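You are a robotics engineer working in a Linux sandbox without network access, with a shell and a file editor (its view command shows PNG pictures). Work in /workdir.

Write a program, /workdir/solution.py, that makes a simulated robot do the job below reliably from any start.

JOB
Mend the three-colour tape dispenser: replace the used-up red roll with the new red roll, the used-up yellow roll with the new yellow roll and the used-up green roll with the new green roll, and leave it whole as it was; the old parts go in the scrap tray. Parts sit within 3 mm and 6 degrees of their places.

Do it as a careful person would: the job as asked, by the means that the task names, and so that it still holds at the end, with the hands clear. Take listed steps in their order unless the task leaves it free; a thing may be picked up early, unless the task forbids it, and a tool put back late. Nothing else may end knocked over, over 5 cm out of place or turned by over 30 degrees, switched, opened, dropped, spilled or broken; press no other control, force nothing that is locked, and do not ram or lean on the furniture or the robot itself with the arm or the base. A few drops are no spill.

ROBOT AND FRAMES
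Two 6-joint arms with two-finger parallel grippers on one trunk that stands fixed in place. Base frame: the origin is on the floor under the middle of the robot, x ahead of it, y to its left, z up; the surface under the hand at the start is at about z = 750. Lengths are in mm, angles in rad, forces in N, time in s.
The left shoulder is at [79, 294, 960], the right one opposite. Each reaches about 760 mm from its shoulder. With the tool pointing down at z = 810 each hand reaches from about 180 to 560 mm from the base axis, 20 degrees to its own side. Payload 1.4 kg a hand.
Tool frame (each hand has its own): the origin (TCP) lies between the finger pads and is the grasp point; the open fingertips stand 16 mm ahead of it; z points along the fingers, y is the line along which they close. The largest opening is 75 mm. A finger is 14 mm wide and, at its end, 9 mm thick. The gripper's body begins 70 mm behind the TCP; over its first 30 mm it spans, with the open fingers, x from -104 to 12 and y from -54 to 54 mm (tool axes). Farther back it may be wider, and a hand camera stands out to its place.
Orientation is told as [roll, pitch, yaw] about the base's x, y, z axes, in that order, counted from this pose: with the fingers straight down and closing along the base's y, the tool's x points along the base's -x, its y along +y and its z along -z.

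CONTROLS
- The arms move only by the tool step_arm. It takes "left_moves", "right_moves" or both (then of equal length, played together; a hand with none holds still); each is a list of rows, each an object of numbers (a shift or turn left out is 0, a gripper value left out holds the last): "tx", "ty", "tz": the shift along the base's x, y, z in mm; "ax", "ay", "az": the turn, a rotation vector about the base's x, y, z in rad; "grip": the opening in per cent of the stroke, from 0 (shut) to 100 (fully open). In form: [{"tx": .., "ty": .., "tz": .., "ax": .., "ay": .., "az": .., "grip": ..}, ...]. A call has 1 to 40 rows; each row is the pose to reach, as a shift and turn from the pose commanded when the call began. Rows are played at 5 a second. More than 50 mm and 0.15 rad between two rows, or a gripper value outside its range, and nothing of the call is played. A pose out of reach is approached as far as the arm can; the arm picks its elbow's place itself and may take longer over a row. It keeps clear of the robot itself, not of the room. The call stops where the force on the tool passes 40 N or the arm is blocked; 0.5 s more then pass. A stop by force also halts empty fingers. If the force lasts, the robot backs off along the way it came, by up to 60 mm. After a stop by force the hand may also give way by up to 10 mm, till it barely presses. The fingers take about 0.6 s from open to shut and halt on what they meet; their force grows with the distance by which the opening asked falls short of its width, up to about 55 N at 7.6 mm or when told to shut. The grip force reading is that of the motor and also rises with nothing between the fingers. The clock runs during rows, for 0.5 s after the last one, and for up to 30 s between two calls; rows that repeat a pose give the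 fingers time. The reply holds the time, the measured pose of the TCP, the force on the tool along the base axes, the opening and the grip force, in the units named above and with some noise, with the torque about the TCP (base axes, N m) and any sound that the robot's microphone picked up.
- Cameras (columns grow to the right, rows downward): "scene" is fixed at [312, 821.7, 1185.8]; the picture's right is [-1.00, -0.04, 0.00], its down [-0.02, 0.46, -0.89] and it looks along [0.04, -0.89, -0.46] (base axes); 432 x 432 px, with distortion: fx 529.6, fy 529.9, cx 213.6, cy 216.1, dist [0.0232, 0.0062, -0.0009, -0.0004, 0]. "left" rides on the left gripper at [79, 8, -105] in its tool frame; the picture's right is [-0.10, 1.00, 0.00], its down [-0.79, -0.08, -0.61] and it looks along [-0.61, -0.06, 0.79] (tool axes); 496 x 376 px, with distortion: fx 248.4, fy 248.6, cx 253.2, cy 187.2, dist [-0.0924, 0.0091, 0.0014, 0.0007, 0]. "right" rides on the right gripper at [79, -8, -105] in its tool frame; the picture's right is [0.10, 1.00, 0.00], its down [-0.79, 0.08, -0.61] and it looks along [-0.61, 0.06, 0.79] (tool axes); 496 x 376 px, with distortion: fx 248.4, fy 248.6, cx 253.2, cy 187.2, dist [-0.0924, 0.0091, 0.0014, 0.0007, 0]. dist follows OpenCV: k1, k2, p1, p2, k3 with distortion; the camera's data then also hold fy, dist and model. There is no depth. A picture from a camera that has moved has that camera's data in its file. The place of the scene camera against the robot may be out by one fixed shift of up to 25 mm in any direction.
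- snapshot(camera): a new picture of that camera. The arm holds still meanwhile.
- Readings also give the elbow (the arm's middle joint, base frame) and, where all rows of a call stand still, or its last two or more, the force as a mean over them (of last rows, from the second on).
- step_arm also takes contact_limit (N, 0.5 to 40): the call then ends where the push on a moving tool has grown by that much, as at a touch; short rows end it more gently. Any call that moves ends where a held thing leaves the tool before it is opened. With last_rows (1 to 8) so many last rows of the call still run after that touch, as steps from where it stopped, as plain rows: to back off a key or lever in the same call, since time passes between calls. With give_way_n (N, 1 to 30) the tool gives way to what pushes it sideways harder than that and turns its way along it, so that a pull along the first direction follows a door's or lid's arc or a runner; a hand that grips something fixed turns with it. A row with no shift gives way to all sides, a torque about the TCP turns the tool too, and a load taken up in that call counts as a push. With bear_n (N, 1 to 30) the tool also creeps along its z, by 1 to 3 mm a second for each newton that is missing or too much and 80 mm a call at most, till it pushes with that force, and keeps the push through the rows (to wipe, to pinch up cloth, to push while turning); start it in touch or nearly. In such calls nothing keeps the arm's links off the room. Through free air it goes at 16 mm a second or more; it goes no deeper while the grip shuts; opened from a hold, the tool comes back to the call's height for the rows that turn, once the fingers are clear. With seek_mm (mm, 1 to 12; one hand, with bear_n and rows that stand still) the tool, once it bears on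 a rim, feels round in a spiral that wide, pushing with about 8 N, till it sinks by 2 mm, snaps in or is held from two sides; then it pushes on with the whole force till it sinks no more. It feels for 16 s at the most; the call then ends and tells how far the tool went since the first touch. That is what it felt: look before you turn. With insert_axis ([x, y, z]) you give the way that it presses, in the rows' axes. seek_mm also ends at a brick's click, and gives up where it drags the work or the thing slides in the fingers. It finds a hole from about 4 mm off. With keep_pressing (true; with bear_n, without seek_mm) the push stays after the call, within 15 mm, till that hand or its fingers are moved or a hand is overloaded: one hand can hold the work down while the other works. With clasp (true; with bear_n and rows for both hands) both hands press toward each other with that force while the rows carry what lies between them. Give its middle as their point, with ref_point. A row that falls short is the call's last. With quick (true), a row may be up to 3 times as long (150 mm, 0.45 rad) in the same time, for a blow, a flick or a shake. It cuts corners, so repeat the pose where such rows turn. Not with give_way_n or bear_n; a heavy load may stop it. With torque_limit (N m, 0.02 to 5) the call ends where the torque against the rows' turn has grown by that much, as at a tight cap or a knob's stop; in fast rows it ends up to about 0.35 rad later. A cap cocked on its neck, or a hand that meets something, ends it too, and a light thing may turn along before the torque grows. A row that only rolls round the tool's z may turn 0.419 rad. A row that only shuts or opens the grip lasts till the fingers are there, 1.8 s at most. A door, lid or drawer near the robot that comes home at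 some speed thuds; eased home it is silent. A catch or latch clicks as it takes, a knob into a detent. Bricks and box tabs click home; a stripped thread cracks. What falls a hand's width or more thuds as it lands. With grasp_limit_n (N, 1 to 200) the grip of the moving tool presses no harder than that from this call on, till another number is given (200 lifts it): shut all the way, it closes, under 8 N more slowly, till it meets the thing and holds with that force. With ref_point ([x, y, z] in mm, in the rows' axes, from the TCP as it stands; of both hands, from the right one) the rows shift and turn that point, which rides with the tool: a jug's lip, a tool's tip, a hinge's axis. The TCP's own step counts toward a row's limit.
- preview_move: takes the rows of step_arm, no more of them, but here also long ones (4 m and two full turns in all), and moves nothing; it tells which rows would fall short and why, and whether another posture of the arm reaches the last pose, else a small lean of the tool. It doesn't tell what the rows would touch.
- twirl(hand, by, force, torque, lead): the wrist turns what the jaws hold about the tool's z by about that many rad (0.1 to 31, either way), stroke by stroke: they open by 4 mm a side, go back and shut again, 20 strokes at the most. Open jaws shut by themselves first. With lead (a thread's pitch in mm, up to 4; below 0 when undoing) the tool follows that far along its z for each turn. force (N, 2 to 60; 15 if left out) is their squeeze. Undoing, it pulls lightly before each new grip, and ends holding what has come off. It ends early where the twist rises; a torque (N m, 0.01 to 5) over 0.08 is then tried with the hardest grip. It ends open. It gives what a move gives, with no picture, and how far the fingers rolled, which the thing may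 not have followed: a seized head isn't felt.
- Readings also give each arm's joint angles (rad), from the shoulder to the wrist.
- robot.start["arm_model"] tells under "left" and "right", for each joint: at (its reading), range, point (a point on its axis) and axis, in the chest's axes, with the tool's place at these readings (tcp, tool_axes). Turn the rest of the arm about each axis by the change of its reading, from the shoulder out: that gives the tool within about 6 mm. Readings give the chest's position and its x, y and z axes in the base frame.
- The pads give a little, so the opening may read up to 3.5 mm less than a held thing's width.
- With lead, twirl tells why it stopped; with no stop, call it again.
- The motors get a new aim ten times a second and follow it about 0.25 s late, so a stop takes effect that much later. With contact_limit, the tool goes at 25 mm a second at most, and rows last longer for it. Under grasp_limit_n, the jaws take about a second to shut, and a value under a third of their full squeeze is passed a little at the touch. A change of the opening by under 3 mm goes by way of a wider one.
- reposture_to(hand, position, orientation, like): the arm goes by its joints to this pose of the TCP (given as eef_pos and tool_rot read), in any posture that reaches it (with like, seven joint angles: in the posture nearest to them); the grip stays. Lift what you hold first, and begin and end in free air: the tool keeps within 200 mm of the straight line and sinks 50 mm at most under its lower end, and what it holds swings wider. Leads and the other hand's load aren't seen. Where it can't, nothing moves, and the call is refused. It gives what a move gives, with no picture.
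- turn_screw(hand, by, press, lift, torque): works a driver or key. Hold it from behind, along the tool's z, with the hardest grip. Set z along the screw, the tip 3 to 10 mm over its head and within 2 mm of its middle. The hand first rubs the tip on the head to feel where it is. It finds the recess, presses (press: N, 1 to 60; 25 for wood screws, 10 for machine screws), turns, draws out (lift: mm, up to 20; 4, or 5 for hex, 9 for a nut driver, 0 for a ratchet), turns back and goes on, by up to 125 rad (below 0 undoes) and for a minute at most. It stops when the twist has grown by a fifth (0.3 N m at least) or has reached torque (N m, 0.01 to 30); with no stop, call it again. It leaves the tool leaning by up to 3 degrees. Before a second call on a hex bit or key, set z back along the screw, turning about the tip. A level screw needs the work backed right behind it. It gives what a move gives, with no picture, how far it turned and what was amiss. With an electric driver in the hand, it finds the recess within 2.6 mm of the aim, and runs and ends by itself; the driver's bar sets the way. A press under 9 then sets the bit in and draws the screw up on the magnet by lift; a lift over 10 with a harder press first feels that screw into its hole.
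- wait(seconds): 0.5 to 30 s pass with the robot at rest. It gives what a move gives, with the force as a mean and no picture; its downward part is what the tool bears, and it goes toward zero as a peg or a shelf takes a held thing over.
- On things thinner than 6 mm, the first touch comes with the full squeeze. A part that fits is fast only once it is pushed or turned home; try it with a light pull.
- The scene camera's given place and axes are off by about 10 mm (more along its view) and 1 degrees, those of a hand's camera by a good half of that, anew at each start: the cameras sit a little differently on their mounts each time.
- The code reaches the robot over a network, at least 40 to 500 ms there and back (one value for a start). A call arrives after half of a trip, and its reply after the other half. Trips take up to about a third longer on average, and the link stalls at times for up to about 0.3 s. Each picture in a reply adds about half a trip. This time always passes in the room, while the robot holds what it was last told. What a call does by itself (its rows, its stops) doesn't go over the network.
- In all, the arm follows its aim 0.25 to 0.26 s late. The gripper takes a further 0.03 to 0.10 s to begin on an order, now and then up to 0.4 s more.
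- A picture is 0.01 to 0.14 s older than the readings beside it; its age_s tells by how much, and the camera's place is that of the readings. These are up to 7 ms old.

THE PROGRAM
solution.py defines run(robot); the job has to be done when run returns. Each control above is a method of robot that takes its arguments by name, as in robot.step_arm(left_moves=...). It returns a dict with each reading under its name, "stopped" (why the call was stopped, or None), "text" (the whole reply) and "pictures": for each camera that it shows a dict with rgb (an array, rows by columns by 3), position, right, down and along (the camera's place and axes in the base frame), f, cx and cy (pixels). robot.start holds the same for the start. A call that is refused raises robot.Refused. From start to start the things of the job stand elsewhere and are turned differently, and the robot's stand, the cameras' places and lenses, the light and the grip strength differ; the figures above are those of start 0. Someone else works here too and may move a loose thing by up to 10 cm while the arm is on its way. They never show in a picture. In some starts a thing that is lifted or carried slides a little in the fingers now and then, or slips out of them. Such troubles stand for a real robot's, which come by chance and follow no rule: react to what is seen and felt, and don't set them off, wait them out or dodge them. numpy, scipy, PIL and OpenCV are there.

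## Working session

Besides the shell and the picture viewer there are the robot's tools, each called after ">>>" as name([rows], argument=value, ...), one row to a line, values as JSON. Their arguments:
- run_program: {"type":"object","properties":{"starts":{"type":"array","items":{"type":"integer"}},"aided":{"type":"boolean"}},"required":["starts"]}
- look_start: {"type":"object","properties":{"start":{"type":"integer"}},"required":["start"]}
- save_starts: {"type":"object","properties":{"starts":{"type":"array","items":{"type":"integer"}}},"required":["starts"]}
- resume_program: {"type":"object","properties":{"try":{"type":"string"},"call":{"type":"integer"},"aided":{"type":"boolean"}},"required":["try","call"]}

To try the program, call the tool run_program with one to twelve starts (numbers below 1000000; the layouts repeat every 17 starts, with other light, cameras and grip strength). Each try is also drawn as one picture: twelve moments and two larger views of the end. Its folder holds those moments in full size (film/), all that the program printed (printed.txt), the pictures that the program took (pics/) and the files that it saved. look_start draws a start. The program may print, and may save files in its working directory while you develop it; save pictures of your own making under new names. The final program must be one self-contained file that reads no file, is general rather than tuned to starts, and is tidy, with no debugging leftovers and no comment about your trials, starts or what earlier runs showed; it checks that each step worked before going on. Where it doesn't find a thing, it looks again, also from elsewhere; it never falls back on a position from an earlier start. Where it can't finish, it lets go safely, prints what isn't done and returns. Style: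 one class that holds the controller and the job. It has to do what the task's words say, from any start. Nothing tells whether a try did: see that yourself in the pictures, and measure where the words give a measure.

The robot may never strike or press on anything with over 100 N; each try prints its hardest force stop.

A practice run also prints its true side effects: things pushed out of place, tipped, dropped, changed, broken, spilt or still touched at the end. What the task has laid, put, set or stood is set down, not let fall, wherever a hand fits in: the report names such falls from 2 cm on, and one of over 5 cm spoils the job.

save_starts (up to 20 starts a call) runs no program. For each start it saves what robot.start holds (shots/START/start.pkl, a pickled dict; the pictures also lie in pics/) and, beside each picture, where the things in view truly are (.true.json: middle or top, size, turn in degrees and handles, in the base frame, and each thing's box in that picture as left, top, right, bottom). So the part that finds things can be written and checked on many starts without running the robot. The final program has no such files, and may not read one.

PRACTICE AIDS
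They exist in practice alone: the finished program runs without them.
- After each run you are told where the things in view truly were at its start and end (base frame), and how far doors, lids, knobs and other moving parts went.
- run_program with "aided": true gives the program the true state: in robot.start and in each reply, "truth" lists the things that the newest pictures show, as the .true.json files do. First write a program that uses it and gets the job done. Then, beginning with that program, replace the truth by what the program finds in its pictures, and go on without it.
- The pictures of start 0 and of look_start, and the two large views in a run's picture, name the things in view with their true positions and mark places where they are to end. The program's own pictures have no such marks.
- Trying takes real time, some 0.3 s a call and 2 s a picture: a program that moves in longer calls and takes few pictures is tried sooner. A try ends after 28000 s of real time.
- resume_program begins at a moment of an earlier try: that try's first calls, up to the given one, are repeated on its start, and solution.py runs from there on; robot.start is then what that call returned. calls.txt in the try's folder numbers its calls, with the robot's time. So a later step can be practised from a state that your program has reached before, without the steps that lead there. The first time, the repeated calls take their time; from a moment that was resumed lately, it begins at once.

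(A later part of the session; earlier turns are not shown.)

View /workdir/v/m.jpg

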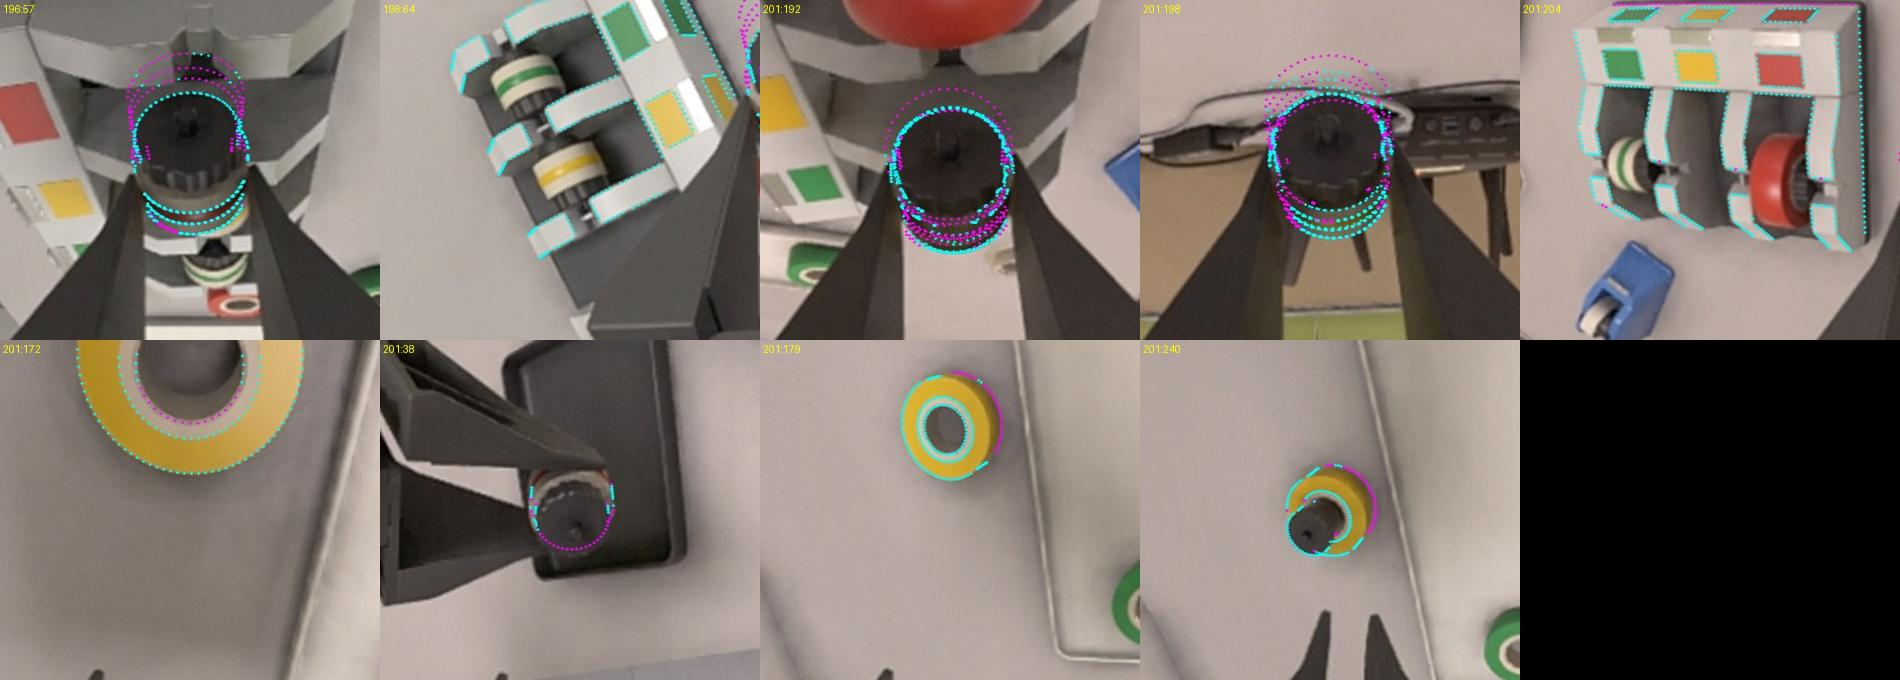

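```bash
cd /workdir && cat src/b_vision.py src/c_models.py
```

```text
# ------------------------------------------------------------------- fitting edges in pictures
# A model maps the eye's place (in the model's frame) to its edges and its solids. Edges are four
# arrays: points, directions, the way to the edge's inner side, and the change of colour that is
# expected on going there (zero for any).

LIGHT, DARK, ANY = np.ones(3) / 3, -np.ones(3) / 3, np.zeros(3)
HUE = {"red": np.array([0.8, -0.6, -0.2]), "yellow": np.array([0.4, 0.3, -0.7]),
       "green": np.array([-0.7, 0.8, -0.1])}


def make_view(picture):
    """A picture at a standard brightness, with its camera."""
    u, _, vt = np.linalg.svd(np.c_[picture["right"], picture["down"], picture["along"]])
    image = np.asarray(picture["rgb"], np.float32)
    sample = image[:int(0.45 * len(image))].reshape(-1, 3)
    return Record(image=image * (120 / max(np.percentile(sample.mean(1), 70), 40)),
                  camera=pose(u @ vt, picture["position"]), solids=[], slopes={}, tapes={},
                  focal=np.array([picture["f"], picture.get("fy", picture["f"])]),
                  centre=np.array([picture["cx"], picture["cy"]]),
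                  dist=np.array(picture.get("dist", np.zeros(5)), float))


def project(view, points):
    depth = np.maximum(points[..., 2], 1.0)
    x, y = points[..., 0] / depth, points[..., 1] / depth
    k1, k2, p1, p2, k3 = view.dist
    r = np.minimum(x * x + y * y, 3.0)
    bent = [x * k + 2 * p1 * x * y + p2 * (r + 2 * x * x), y * k + p1 * (r + 2 * y * y) + 2 * p2 * x * y]
    return np.stack(bent, -1) * view.focal + view.centre


def on_level(view, pixels, height):
    """Where the rays of the pixels meet a level plane, in the base frame."""
    K = np.array([[view.focal[0], 0, view.centre[0]], [0, view.focal[1], view.centre[1]], [0, 0, 1]])
    flat = cv2.undistortPoints(np.asarray(pixels, float).reshape(-1, 1, 2), K, view.dist)[:, 0]
    rays = np.c_[flat, np.ones(len(flat))] @ view.camera[:3, :3].T
    eye = view.camera[:3, 3]
    return eye + rays * ((height - eye[2]) / np.minimum(rays[:, 2:], -1e-3))


def in_sight(view, points, solids=(), border=4):
    """The pixels of points given in the camera's frame, and which of them can be seen."""
    pixels = project(view, points)
    size = np.array(view.image.shape[1::-1])
    seen = (points[:, 2] > 20) & (pixels > border).all(1) & (pixels < size - 1 - border).all(1)
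    for planes in [*solids, *view.solids]:
        seen[seen] = entry(points[seen], planes) >= 1
    return pixels, seen


def visible_edges(view, model, T):
    """The points of a model's edges that can be seen, with their pixels, normals and changes of colour."""
    (points, along, inward, change), solids = model(inverse(T)[:3, 3])
    pixels, seen = in_sight(view, apply(T, points), moved(T, solids))
    points, along, inward, change, pixels = (a[seen] for a in (points, along, inward, change, pixels))
    normals = unit(project(view, apply(T, points + 0.1 * along)) - pixels)[:, ::-1] * [-1, 1]
    inside = project(view, apply(T, points + 0.1 * inward)) - pixels
    return points, pixels, normals * np.where((inside * normals).sum(1) < 0, -1, 1)[:, None], change


def edge_strength(step, change):
    return np.where(np.abs(change).sum(-1) > 0, (step * change).sum(-1), np.abs(step).mean(-1))


def search_edges(view, pixels, normals, change, reach):
    """The offsets and strengths of the four best edges along each normal."""
    offsets = np.arange(-reach - 1.5, reach + 1.51, 0.5)
    profile = 0
    for aside in (-1, 0, 1):
        at = (pixels + aside * normals[:, ::-1] * [-1, 1])[:, None] + normals[:, None] * offsets[:, None]
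        profile += cv2.remap(view.image, at.astype(np.float32), None, cv2.INTER_LINEAR,
                             borderMode=cv2.BORDER_REPLICATE) / 3
    step = (profile[:, 4:] + profile[:, 3:-1] - profile[:, 1:-3] - profile[:, :-4]) / 2
    strength = edge_strength(step, change[:, None])
    a, b, c = strength[:, :-2], strength[:, 1:-1], strength[:, 2:]
    peaks = np.where((b > a) & (b >= c) & (b > 3), b, 0)
    places = offsets[3:-3] + np.clip(0.25 * (a - c) / np.minimum(a - 2 * b + c, -1e-6), -0.5, 0.5)
    best = np.argsort(-peaks, 1)[:, :4]
    return np.take_along_axis(places, best, 1), np.take_along_axis(peaks, best, 1)


def track(view, model, start, slack, play, reaches=(5, 3, 2), prior=None):
    """Refine a pose (camera frame) that is known to about `slack` mm and `play` rad."""
    T, prior = start, start if prior is None else prior
    stiffness = np.diag(1 / np.repeat([slack, play], 3) ** 2)
    for reach in reaches:
        points, pixels, normals, change = visible_edges(view, model, T)
        if len(points) < 12:
            return Record(T=T, score=0.0, count=0)
        offsets, strength = search_edges(view, pixels, normals, change, reach)
        aims, rows = (pixels * normals).sum(1)[:, None] + offsets, np.arange(len(points))
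        for k in range(6):
            sigma = max(0.5, 0.5 * reach * 0.75 ** k)
            placed = apply(T, points)
            pixels = project(view, placed)
            misses = aims - (pixels * normals).sum(1)[:, None]
            weights = np.minimum(strength / 25, 1) / (1 + (misses / sigma) ** 2) ** 2
            pick = weights.argmax(1)
            miss, weight = misses[rows, pick], weights[rows, pick] / (2 * sigma) ** 2
            G = np.stack([((project(view, placed + e / 20) - pixels) * normals).sum(1) * 20
                          for e in np.eye(3)], 1)
            J = np.c_[G, np.cross(placed - T[:3, 3], G)]
            H = J.T @ (J * weight[:, None]) + stiffness
            step = np.linalg.solve(H, J.T @ (weight * miss) + stiffness @ difference(prior, T))
            T = pose(turn(step[3:]) @ T[:3, :3], T[:3, 3] + step[:3])
    good = (np.abs(miss) < 1) & (strength[rows, pick] > 5)
    return Record(T=T, score=good.mean(), count=good.sum(), spread=np.linalg.inv(H))


def sweep(view, model, T, slack, keep, rough=False):
    """The poses within `slack` mm at which the model's edges lie best on the picture's, with scores."""
    points, _, normals, change = visible_edges(view, model, T)
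    if len(points) < 12:
        return []
    size = max(norm(T[:3, 3]), 50) / view.focal[0]
    step = max(1.5 * size, slack / (5 if rough else 12))
    shifts = lattice((0 if rough else slack, max(4 * step, slack / 3)), (slack, step), (slack, step))
    shifts = apply(axis_pose((0, 0, 0), T[:3, 3], Y), shifts)
    blur = 1.5 if step < 2 * size else 2.5
    if blur not in view.slopes:
        soft = cv2.GaussianBlur(view.image, (0, 0), blur) * blur / 3.2
        view.slopes[blur] = np.dstack([cv2.Sobel(soft, -1, 1, 0), cv2.Sobel(soft, -1, 0, 1)])
    few = np.unique(np.linspace(0, len(points) - 1, 100).astype(int))
    pixels = np.rint(project(view, apply(T, points[few]) + shifts[:, None])).astype(int)
    pixels = np.clip(pixels, 0, np.array(view.image.shape[1::-1]) - 1)
    either = ~change[few].any(1)
    weights = normals[few, :, None] * np.where(either[:, None], LIGHT, change[few])[:, None]
    strength = np.einsum("spk,pk->sp", view.slopes[blur][pixels[..., 1], pixels[..., 0]], weights.reshape(-1, 6))
    scores = np.clip(np.where(either, abs(strength), strength) / 20, -0.3, 1).sum(1) / (len(few) + 20)
    found = []
    for _ in range(keep):
        best = scores.argmax()
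        found.append(Record(T=shift(shifts[best]) @ T, score=scores[best]))
        scores[np.abs(pixels - pixels[best]).max((1, 2)) < 3 * blur] = -1
    return found


def fit(view, model, guess, slack, play, keep=3):
    """Find a model within `slack` mm of a guessed pose in the camera's frame."""
    starts = [guess] + [start.T for start in sweep(view, model, guess, slack, keep)]
    fits = [track(view, model, T, slack, play, prior=guess) for T in starts]
    return max(fits, key=lambda f: f.count * f.score)


# ------------------------------------------------------------------------ shapes of the things

def lines(items, step, trim=1.0):
    """Edges along straight lines, each given as start, end, inner side and change of colour."""
    rows = []
    for start, end, inward, change in items:
        start, span = np.array(start, float), np.subtract(end, start)
        count = max(1, round((norm(span) - 2 * trim) / step) + 1)
        for t in np.linspace(trim, norm(span) - trim, count + 2)[1:-1]:
            rows.append([start + unit(span) * t, unit(span), inward, change])
    return tuple(np.array(rows, float).reshape(-1, 4, 3).transpose(1, 0, 2))


def arc(eye, radius, place, inward, change, facing=(-1.0, 1.0)):
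    """Edges on a circle round x where the mantle faces the eye so much; inward is (x, radial)."""
    t = np.linspace(0, 2 * np.pi, int(3.2 * radius), endpoint=False)
    out = np.c_[np.zeros(len(t)), np.cos(t), np.sin(t)]
    toward = (unit(eye - out * radius - X * place) * out).sum(1)
    out = out[(toward > facing[0]) & (toward < facing[1])]
    return (out * radius + X * place, np.cross(X, out), out * inward[1] + X * inward[0],
            np.tile(change, (len(out), 1)))


def flanks(eye, radius, start, end, change):
    """The two straight edges in a cylinder's outline."""
    distance, items = np.hypot(eye[1], eye[2]), []
    for side in (-1, 1) if distance > radius + 1 else ():
        t = np.arctan2(eye[2], eye[1]) + side * np.arccos(radius / distance)
        out = np.array([0, np.cos(t), np.sin(t)])
        items.append((out * radius + X * start, out * radius + X * end, -out, change))
    return lines(items, 2.0, 0.0)


def rims(eye, radius, start, end, change):
    """The round edges in a cylinder's outline."""
    return [arc(eye, radius, place, (0, -1), change, (-1, -0.05)) if side * (eye[0] - place) > 0
            else arc(eye, radius, place, (-side, 0), change, (0.1, 1))
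            for side, place in ((-1, start), (1, end))]


def joined(parts):
    return tuple(np.concatenate(arrays) for arrays in zip(*parts))


def parts_of(radius, spindle):
    """A new roll, a used-up core or a bare spindle as cylinders: radius, start, end and material.
    `spindle` tells how far a spindle stands out of its home in a ring; it is None without one."""
    parts = {ROLL: [(ROLL, -HALF, HALF, "tape"), (CORE, -HALF - 0.1, HALF + 0.1, "card")],
             CORE: [(CORE, -HALF, HALF, "card"), (CORE + 0.1, -3.2, 3.2, "tape")], DRUM: []}[radius]
    if spindle is None:
        return parts + [(BORE, -HALF - 0.2, HALF + 0.2, "air")]
    return parts + [(r, start + spindle, end + spindle, "black")
                    for r, start, end in ((DRUM, -NOSE, HALF), (COLLAR, HALF, SPINDLE), (2.5, -PIN, PIN))]


def round_model(colour, radius, spindle):
    """The edges of what `parts_of` describes."""
    hue, parts = HUE[colour], parts_of(radius, spindle)
    solids = [cylinder(r, start, end, -0.7) for r, start, end, _ in parts[:1] + parts[1 + (radius > DRUM):]]

    def model(eye):
        face, outline, edges = np.sign(eye[0]) * HALF, hue if radius == ROLL else ANY, []
        if radius > DRUM:
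            edges += rims(eye, radius, -HALF, HALF, outline)
            edges.append(flanks(eye, radius, -HALF, HALF, outline))
        if radius == ROLL:
            edges.append(arc(eye, CORE, face, (0, 1), hue * 0.5 + DARK * 0.7))
        if radius == CORE:
            edges += [arc(eye, CORE, side * 3.2, (-side, 0), hue + DARK * 0.36, (0.12, 1)) for side in (-1, 1)]
        if spindle is None:
            edges.append(arc(eye, BORE, face, (0, 1), LIGHT))
        else:
            drum, collar = ((r - GLOSS, start, end, DARK) for r, start, end, _ in parts[-3:-1])
            edges += [rims(eye, *drum)[0], flanks(eye, *drum), flanks(eye, *collar), rims(eye, *collar)[1]]
        return joined(edges), solids
    return model


def dispenser_shape():
    """The edges and the solids of the dispenser: four slotted walls, the labelled front and the base."""
    half, base, slot = 7.35, -30.7, 3.7
    outer = 81 + half
    wall = [(-46.5, -8.8), (-25, 12), (-7.9, 12), (7.9, 12), (24, 12), (50, -0.3)]
    brow, foot = np.array([0, 84.8, -0.3]), np.array([0, 97.3, base])
    items, solids = [], []
    for x in (-81, -27, 27, 81):
        for side in (-1, 1):
            face = x + side * half
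            items += [((face, *wall[k]), (face, *wall[k + 1]), -side * X, LIGHT if abs(face) < 85 else ANY)
                      for k in (0, 1, 3, 4)]
            items.append(((x - half, side * 7.9, 12), (x + half, side * 7.9, 12), side * Y, LIGHT))
        for outline in ([(-46.5, base), *wall[:3], (-slot, 5.4), (-slot, base)],
                        [(slot, base), (slot, 5.4), *wall[3:], (50, base)],
                        [(-slot, base), (slot, base), (slot, -2.5), (-slot, -2.5)]):
            solids.append(solid([(x + side * half, *p) for p in outline for side in (-1, 1)], -0.4))
    front = [(50, base), wall[-1], brow[1:], foot[1:]]
    solids.append(solid([(side * outer, *p) for p in front for side in (-1, 1)], -0.4))
    for colour, x in BAY.items():
        items.append(((x - 27 + half, *wall[-1]), (x + 27 - half, *wall[-1]), Y, LIGHT))
        left, right, hue = X * (x - 13.9), X * (x + 13.9), HUE[colour]
        for a, b in ((np.array([0, 54, -0.3]), np.array([0, 72, -0.3])),
                     (brow + (foot - brow) * 0.22 + Y * 0.3, brow + (foot - brow) * 0.77 + Y * 0.3)):
            items += [(a + left, a + right, b - a, hue), (b + left, b + right, a - b, hue),
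                      (a + left, b + left, X, hue), (a + right, b + right, -X, hue)]
    for side in (-1, 1):
        items.append(((side * outer, -46.5, base), foot + side * outer * X, Z, LIGHT))
        items.append(((side * outer, *wall[-1]), brow + side * outer * X, -side * X, ANY))
    items.append((foot - outer * X, foot + outer * X, Z, LIGHT))
    return lines(items, 4.0, 0.0), solids + [box((-89.5, -54, -AXLE_HEIGHT), (89.5, 100, base - 1))]


DISPENSER_EDGES, DISPENSER_SOLIDS = dispenser_shape()
LABELS = [(0, 63, 0), (0, 91, -15)]
FINGER = [(6.5, 15, 2.7), (-6.4, 15, 2.7), (6.5, -12, 7.5), (-25.5, -12, 7.5), (6.5, -48, 22.4),
          (-38, -30, 10), (6.5, -62, 24), (-62, -48, 14), (-100, -62, 14)]


def finger_model(width):
    """The outline of both fingers as their own camera sees it; FINGER holds x, z and thickness."""
    items = []
    for side in (-1, 1):
        def at(x, z, thick):
            return np.array([x, side * (width / 2 + thick), z])
        tip, heel = at(6.5, 15, 0), at(-6.4, 15, 0)
        items += [(tip, at(*FINGER[0]), -Z, DARK), (at(*FINGER[0]), at(*FINGER[2]), -side * Y, DARK),
                  (at(*FINGER[2]), at(6.5, -43, 20.3), -side * Y, DARK), (tip, heel, side * Y, DARK),
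                  (heel, at(-32, -21, 0), side * Y, DARK)]
    edges = joined([lines(items, 2.0, 0.5), lines(items[::5], 0.4, 0.6)])
    return lambda eye: (edges, [])


def hand_parts(width):
    """The corners of a hand's two fingers, body, wrist and camera, in the tool's frame."""
    fingers = [np.array([(x, side * (width / 2 + k * thick), z) for x, z, thick in FINGER for k in (0, 1)])
               for side in (-1, 1)]
    corners = np.array([(x, y, z) for x in (-1, 1) for y in (-1, 1) for z in (-1, 1)])
    return fingers + [corners * half + middle for half, middle in (
        ((58, 56, 19), (-46, 0, -81)), ((34, 34, 55), (-45, 0, -155)), ((58, 19, 15), (46, 0, -116)))]


@lru_cache(None)
def hand_shape(width):
    """A hand's convex parts, and points along their edges that are densest at the fingertips."""
    parts, points = hand_parts(width), []
    for finger in parts[:2]:
        for a, b in ((0, 2), (0, 12), (1, 5), (2, 16), (3, 17), (5, 13), (3, 7), (7, 17)):
            points.append(finger[a] + np.outer(np.linspace(0, 1, 14 if a < 4 < b else 5) ** 2, finger[b] - finger[a]))
    points += [part.mean(0) + lattice((1, 0.5), (1, 1), (1, 1)) * np.ptp(part, axis=0) / 2 for part in parts[2:]]
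    body = parts[2].mean(0) + lattice((1, 0.2), (1, 0.2), (1, 1)) * np.ptp(parts[2], axis=0) / 2
    return Record(solids=[solid(part) for part in parts], points=np.concatenate(points), body=body)


def hand_solids(width, grow=0.0):
    return [planes - [0, 0, 0, grow] for planes in hand_shape(round(width)).solids]


def hand_points(width=STROKE):
    return hand_shape(round(width)).points


def bodies_apart(A, B):
    """How far the bodies of two hands are from where the robot itself would keep them apart."""
    shape = hand_shape(STROKE)
    return min(clearance(apply(T, shape.body), shape.solids[2:3]) for T in (inverse(A) @ B, inverse(B) @ A)) - 21


def hands_apart(A, width, B, other_width):
    """The clearance between two hands."""
    return min(clearance(apply(inverse(B) @ A, hand_points(width)), hand_solids(other_width)),
               clearance(apply(inverse(A) @ B, hand_points(other_width)), hand_solids(width)), bodies_apart(A, B))


def nominal_camera(hand):
    right, along = unit([-0.0975 * SIDE[hand], 0.9952, 0]), np.array([-0.6091, -0.0596 * SIDE[hand], 0.7908])
    along = unit(along - right * (along @ right))
    return pose(np.c_[right, np.cross(along, right), along], (79.2, 7.7 * SIDE[hand], -104.3))


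def in_hand(tilt, along, depth):
    """A thing's pose in the tool's frame: its axis is `tilt` degrees off the way back along the
    fingers, and the point `along` its axis lies `depth` ahead of the TCP."""
    axis = np.array([-np.sin(np.radians(tilt)), 0, -np.cos(np.radians(tilt))])
    return axis_pose(Z * depth - axis * along, axis, np.cross(axis, Y))


TRUNK = [box((-150, -445, 780), (160, 445, 852)), box((0, 250, 850), (110, 350, 1050)),
         box((0, -350, 850), (110, -250, 1050))]


def in_side_walls(points, *places):
    """Which points are so far aside of the desk's middle and of these places that a wall may stand there."""
    ys = [place[1, 3] for place in places]
    low, high = min([-300] + ys) - 85, max([300] + ys) + 85
    return (points[:, 0] > 280) & (points[:, 2] < TABLE + 215) & ((points[:, 1] < low) | (points[:, 1] > high))


def make_thing(name, colour, radius, force, spindle):
    """`fast` tells whether a spindle has snapped into it, `shifted` whether it has been set down elsewhere,
    `hint` where to look if its place is lost; `sought` and `missed` count such searches, and the vain ones."""
    return Record(name=name, colour=colour, radius=radius, force=force, spindle=spindle, fast=spindle is not None,
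                  place=None, shifted=False, hint=MIDDLE, sought=0, missed=0, done=False)


def model_of(thing):
    return round_model(thing.colour, thing.radius, thing.spindle)


def solids_of(thing):
    return [cylinder(r, start, end, 1) for r, start, end, _ in parts_of(thing.radius, thing.spindle)]


def resting_height(parts, axis):
    """How far a round thing's middle is above its lowest point."""
    return max(r * np.hypot(*axis[:2]) - min(start * axis[2], end * axis[2]) for r, start, end, _ in parts)


def girth(thing, grip):
    """The width of a thing where the pads meet it."""
    return 2 * (COLLAR if apply(inverse(grip), 10 * Z)[0] > HALF else thing.radius)


def from_side(grip):
    return abs(grip[2, 0]) < 0.68


def from_nose(grip):
    return grip[2, 0] >= 0.68
```

```bash
cd /workdir && cat src/d_find.py
```

```text
# ------------------------------------------------------------------- finding things by colour

PALE = 0.65
CELL = 4.0
CELLS = np.stack(np.meshgrid(np.arange(100, 780, CELL), np.arange(-640, 640, CELL), indexing="ij"), -1)
FARTHEST = 630.0  # No hand could work in a tray, or take a spindle, farther ahead.


def tape_mask(view, colour, strength=1.0):
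    """Which pixels have one of the tapes' colours, at least this strong; a sheen makes it paler."""
    if not view.tapes:
        image = cv2.GaussianBlur(view.image, (0, 0), 0.8)
        level = image.mean(2)
        plain = (image.max(2) - image.min(2) < 0.3 * level) & (level > 60)
        if plain.any():
            image = image / unit(np.median(image[plain], 0))
        hue, saturation, value = cv2.split(cv2.cvtColor(np.float32(image / 441), cv2.COLOR_RGB2HSV))
        for name, middle, spread, least in zip(COLOURS, (0, 46, 135), (16, 12, 28), (0.42, 0.55, 0.38)):
            view.tapes[name] = (abs((hue - middle + 180) % 360 - 180) < spread) * (value > 0.1) * saturation / least
    return view.tapes[colour] > strength


def colour_blobs(view, colour):
    """The middles and areas of the patches of one of the tapes' colours."""
    _, _, stats, middles = cv2.connectedComponentsWithStats(np.uint8(tape_mask(view, colour)))
    return [(middle, stat[4]) for middle, stat in zip(middles[1:], stats[1:]) if stat[4] >= 10]


def on_desk(point):
    return 120 < point[0] < 760 and abs(point[1]) < 620


def dispenser_guesses(view):
    """Poses of the dispenser that rows of red, yellow and green patches suggest."""
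    guesses = []
    for _, ahead, height in (*LABELS, (0, 0, 10)):
        spots = {}
        for colour in COLOURS:
            pixels = [middle for middle, _ in colour_blobs(view, colour)]
            places = on_level(view, pixels, TABLE + AXLE_HEIGHT + height) if pixels else []
            spots[colour] = [p for p in places if on_desk(p)]
        for red in spots["red"]:
            for green in spots["green"]:
                middle = (red + green) / 2
                if abs(norm(red - green) - 108) < 22 and any(norm(p - middle) < 12 for p in spots["yellow"]):
                    guess = axis_pose(middle, red - green, Z) @ shift((0, -ahead, -height))
                    if all(apart(guess, other)[0] > 10 for other in guesses):
                        guesses.append(guess)
    return guesses


def patches(view, thing):
    """Places, just above the desk, of patches that have the colour and about the size of a thing."""
    if thing.radius == DRUM:
        grey, seen = top_view(view, CELLS, TABLE + DRUM, np.log(view.image.mean(2) + 15))
        grey = np.where(seen, grey, np.log(135))
        contrast = cv2.GaussianBlur(grey, (0, 0), 6) - cv2.GaussianBlur(grey, (0, 0), 2)
        peaks = (contrast == cv2.dilate(contrast, np.ones((7, 7)))) & (contrast > 0.15) & seen
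        return [np.r_[cell, TABLE + DRUM] for cell in CELLS[peaks] if on_desk(cell) and cell[0] < FARTHEST]
    places, (least, most) = [], (300, 5500) if thing.radius == ROLL else (25, 500)
    for middle, area in colour_blobs(view, thing.colour):
        place = on_level(view, middle, TABLE + DRUM)[0]
        if on_desk(place) and least < area * (norm(place - view.camera[:3, 3]) / view.focal[0]) ** 2 < most:
            places.append(place)
    return places


def paint_match(view, colour, parts, T):
    """The share of a round thing's visible surface that looks like the material it should be,
    and the share of it that is visible."""
    rays = T[:3, 3] + lattice((42, 2), (42, 2), (0, 1))
    shares = np.array([entry(rays, planes) for planes in moved(T, [cylinder(*part[:3]) for part in parts])])
    hit = np.isfinite(shares.min(0))
    pixels, seen = in_sight(view, rays[hit] * shares.min(0)[hit, None])
    at = tuple(np.rint(pixels[seen]).astype(int).T[::-1])
    material = np.array([part[3] for part in parts])[shares.argmin(0)[hit][seen]]
    tape, grey = cv2.dilate(np.uint8(tape_mask(view, colour, PALE)), np.ones((3, 3)))[at] > 0, view.image[at].mean(1)
    ring = view.image[at][(material == "tape") | (material == "card")]
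    level = np.percentile(ring.max(1), 70) if len(ring) > 10 else 120
    shade = np.select([material == "black", material == "card"],
                      [grey < max(0.58 * level, 45), grey > min(0.42 * level, 50)], True)
    agrees = np.where(material == "tape", tape, shade & ~tape_mask(view, colour)[at])
    return agrees.sum() / (len(agrees) + 5), seen.sum() / (len(seen) + 1)


def agreement(found):
    """How well the edges and the colours of a fitted round thing agree with the picture."""
    return found.score * found.paint ** 2 * min(1, found.count / 40)


def at_rest(eye, place, floor):
    """The pose of a bare spindle put right by the floor it lies on; it is too small to tell its distance."""
    at, axis, parts = place[:3, 3], place[:3, 0], parts_of(DRUM, 0)
    rise = min((0.1, -0.92, -1), key=lambda rise: abs(np.arcsin(rise) - np.arcsin(axis[2])))
    if abs(rise - axis[2]) < 0.35:
        axis = unit(axis * (1, 1, 0)) * np.sqrt(1 - rise ** 2) + Z * rise
    height = floor + resting_height(parts[:2] if rise == -1 else parts, axis)
    if abs(height - at[2]) > 11:
        return place
    return axis_pose(eye + (at - eye) * (height - eye[2]) / (at[2] - eye[2]), axis, place[:3, 2])


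def top_view(view, cells, height, image):
    """An image of the view sampled at the cells of a level plane, and which cells it shows."""
    points = np.c_[cells.reshape(-1, 2), np.full(cells[..., 0].size, height)]
    pixels, seen = in_sight(view, apply(inverse(view.camera), points))
    pixels = pixels.reshape(cells.shape).astype(np.float32)
    return cv2.remap(image, pixels, None, cv2.INTER_LINEAR), seen.reshape(cells.shape[:2])


def tray_edges():
    items = []
    for k in (0, 1):
        for side in (-1, 1):
            out, along = side * np.eye(3)[k], np.eye(3)[1 - k] * (TRAY.half[1 - k] - 14)
            for height in (2, TRAY.rim - 1):
                middle = out * TRAY.half[k] + Z * height
                items.append((middle - along, middle + along, -out, DARK))
    return lines(items, 5.0)


def tray_model(eye, edges=tray_edges()):
    """The outline of the scrap tray: the foot of its near walls and the rim of its far ones."""
    points, _, inward, _ = edges
    near_side = ((points - eye) * inward).sum(1) > 0
    outline = near_side == (points[:, 2] < TRAY.rim / 2)
    return tuple(a[outline] for a in edges), []


def tray_guesses(view):
    """Poses at which a dark patch of the scrap tray's size lies in lighter surroundings."""
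    grey, seen = top_view(view, CELLS, TABLE + TRAY.rim / 2, view.image.mean(2))
    if seen.sum() < 1500:
        return []
    dark = np.where(seen, np.where(grey < 0.55 * np.percentile(grey[seen], 70), 1, -1), 0).astype(np.float32)
    offsets, found = lattice((140, CELL), (140, CELL)), []
    for degrees in range(0, 180, 10):
        local = offsets @ spin(Z, degrees)[:2, :2]
        beyond = (np.abs(local) - TRAY.half).max(1).reshape(71, 71)
        inner, outer = beyond < -6, (beyond > 14) & (beyond < 34)
        inside = cv2.filter2D(dark, -1, inner / np.float32(inner.sum()), borderType=cv2.BORDER_CONSTANT)
        around = cv2.filter2D(dark, -1, outer / np.float32(outer.sum()), borderType=cv2.BORDER_CONSTANT)
        match = (np.minimum(inside, -1.5 * around) + 0.3 * (inside - around)) * (CELLS[..., 0] < FARTHEST)
        cell = np.unravel_index(match.argmax(), match.shape)
        found.append((match[cell], shift((*CELLS[cell], TABLE)) @ spin(Z, degrees)))
    return [T for match, T in sorted(found, key=lambda f: -f[0])[:3] if match > 0.6]


def desk_view(view, image):
    """An image of the view sampled at the desk's cells, and which of them it shows steeply enough."""
    (cells, seen), eye = top_view(view, CELLS, TABLE, image), view.camera[:3, 3]
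    return cells, seen & cells_near(eye, 1.6 * (eye[2] - TABLE))


def sharp_cells(view):
    """Which cells of the desk a view shows, and on which it shows an edge that is no soft shadow."""
    fine, coarse = (cv2.GaussianBlur(view.image.mean(2), (0, 0), sigma) for sigma in (1, 2))
    sharpness, seen = desk_view(view, cv2.dilate(np.abs(fine - coarse) / (coarse + 20), np.ones((5, 5))))
    return cv2.erode(np.uint8(seen), np.ones((3, 3))) > 0, sharpness > 0.02


def bridged(cells):
    """Marked cells with the gaps in straight rows of them filled."""
    ends = [np.rint(7 * spin(Z, degrees)[:2, 0]).astype(int) for degrees in range(0, 180, 10)]
    rulers = [cv2.line(np.zeros((15, 15), np.uint8), (7 - end).tolist(), (7 + end).tolist(), 1) for end in ends]
    return np.any([cv2.morphologyEx(np.uint8(cells), cv2.MORPH_CLOSE, ruler) for ruler in rulers], 0)


def bare_cells(view):
    """Which cells of the desk a view shows, and which of them look like its bare top."""
    soft = cv2.GaussianBlur(view.image, (0, 0), 1.3)
    slope = np.hypot(cv2.Sobel(soft, -1, 1, 0), cv2.Sobel(soft, -1, 0, 1)).max(2) / (8 * soft.mean(2) + 80)
    colour, seen = desk_view(view, soft)
    smooth = seen & (desk_view(view, slope)[0] < 0.018)
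    sample = colour[smooth & (CELLS[..., 0] > 280) & (colour.mean(2) > 60)]
    if len(sample) < 200:
        return seen & False, seen & False
    ratio = colour / np.median(sample, 0)
    level = ratio.mean(2)
    return seen, smooth & (np.ptp(ratio, axis=2) < 0.16 * level) & (level > 0.62) & (level < 1.3)


def cells_near(point, radius):
    return np.linalg.norm(CELLS - point[:2], axis=2) < radius


def cell_of(points):
    index = np.rint((np.asarray(points)[..., :2] - CELLS[0, 0]) / CELL).astype(int)
    return tuple(np.moveaxis(np.clip(index, 0, np.array(CELLS.shape[:2]) - 1), -1, 0))
```

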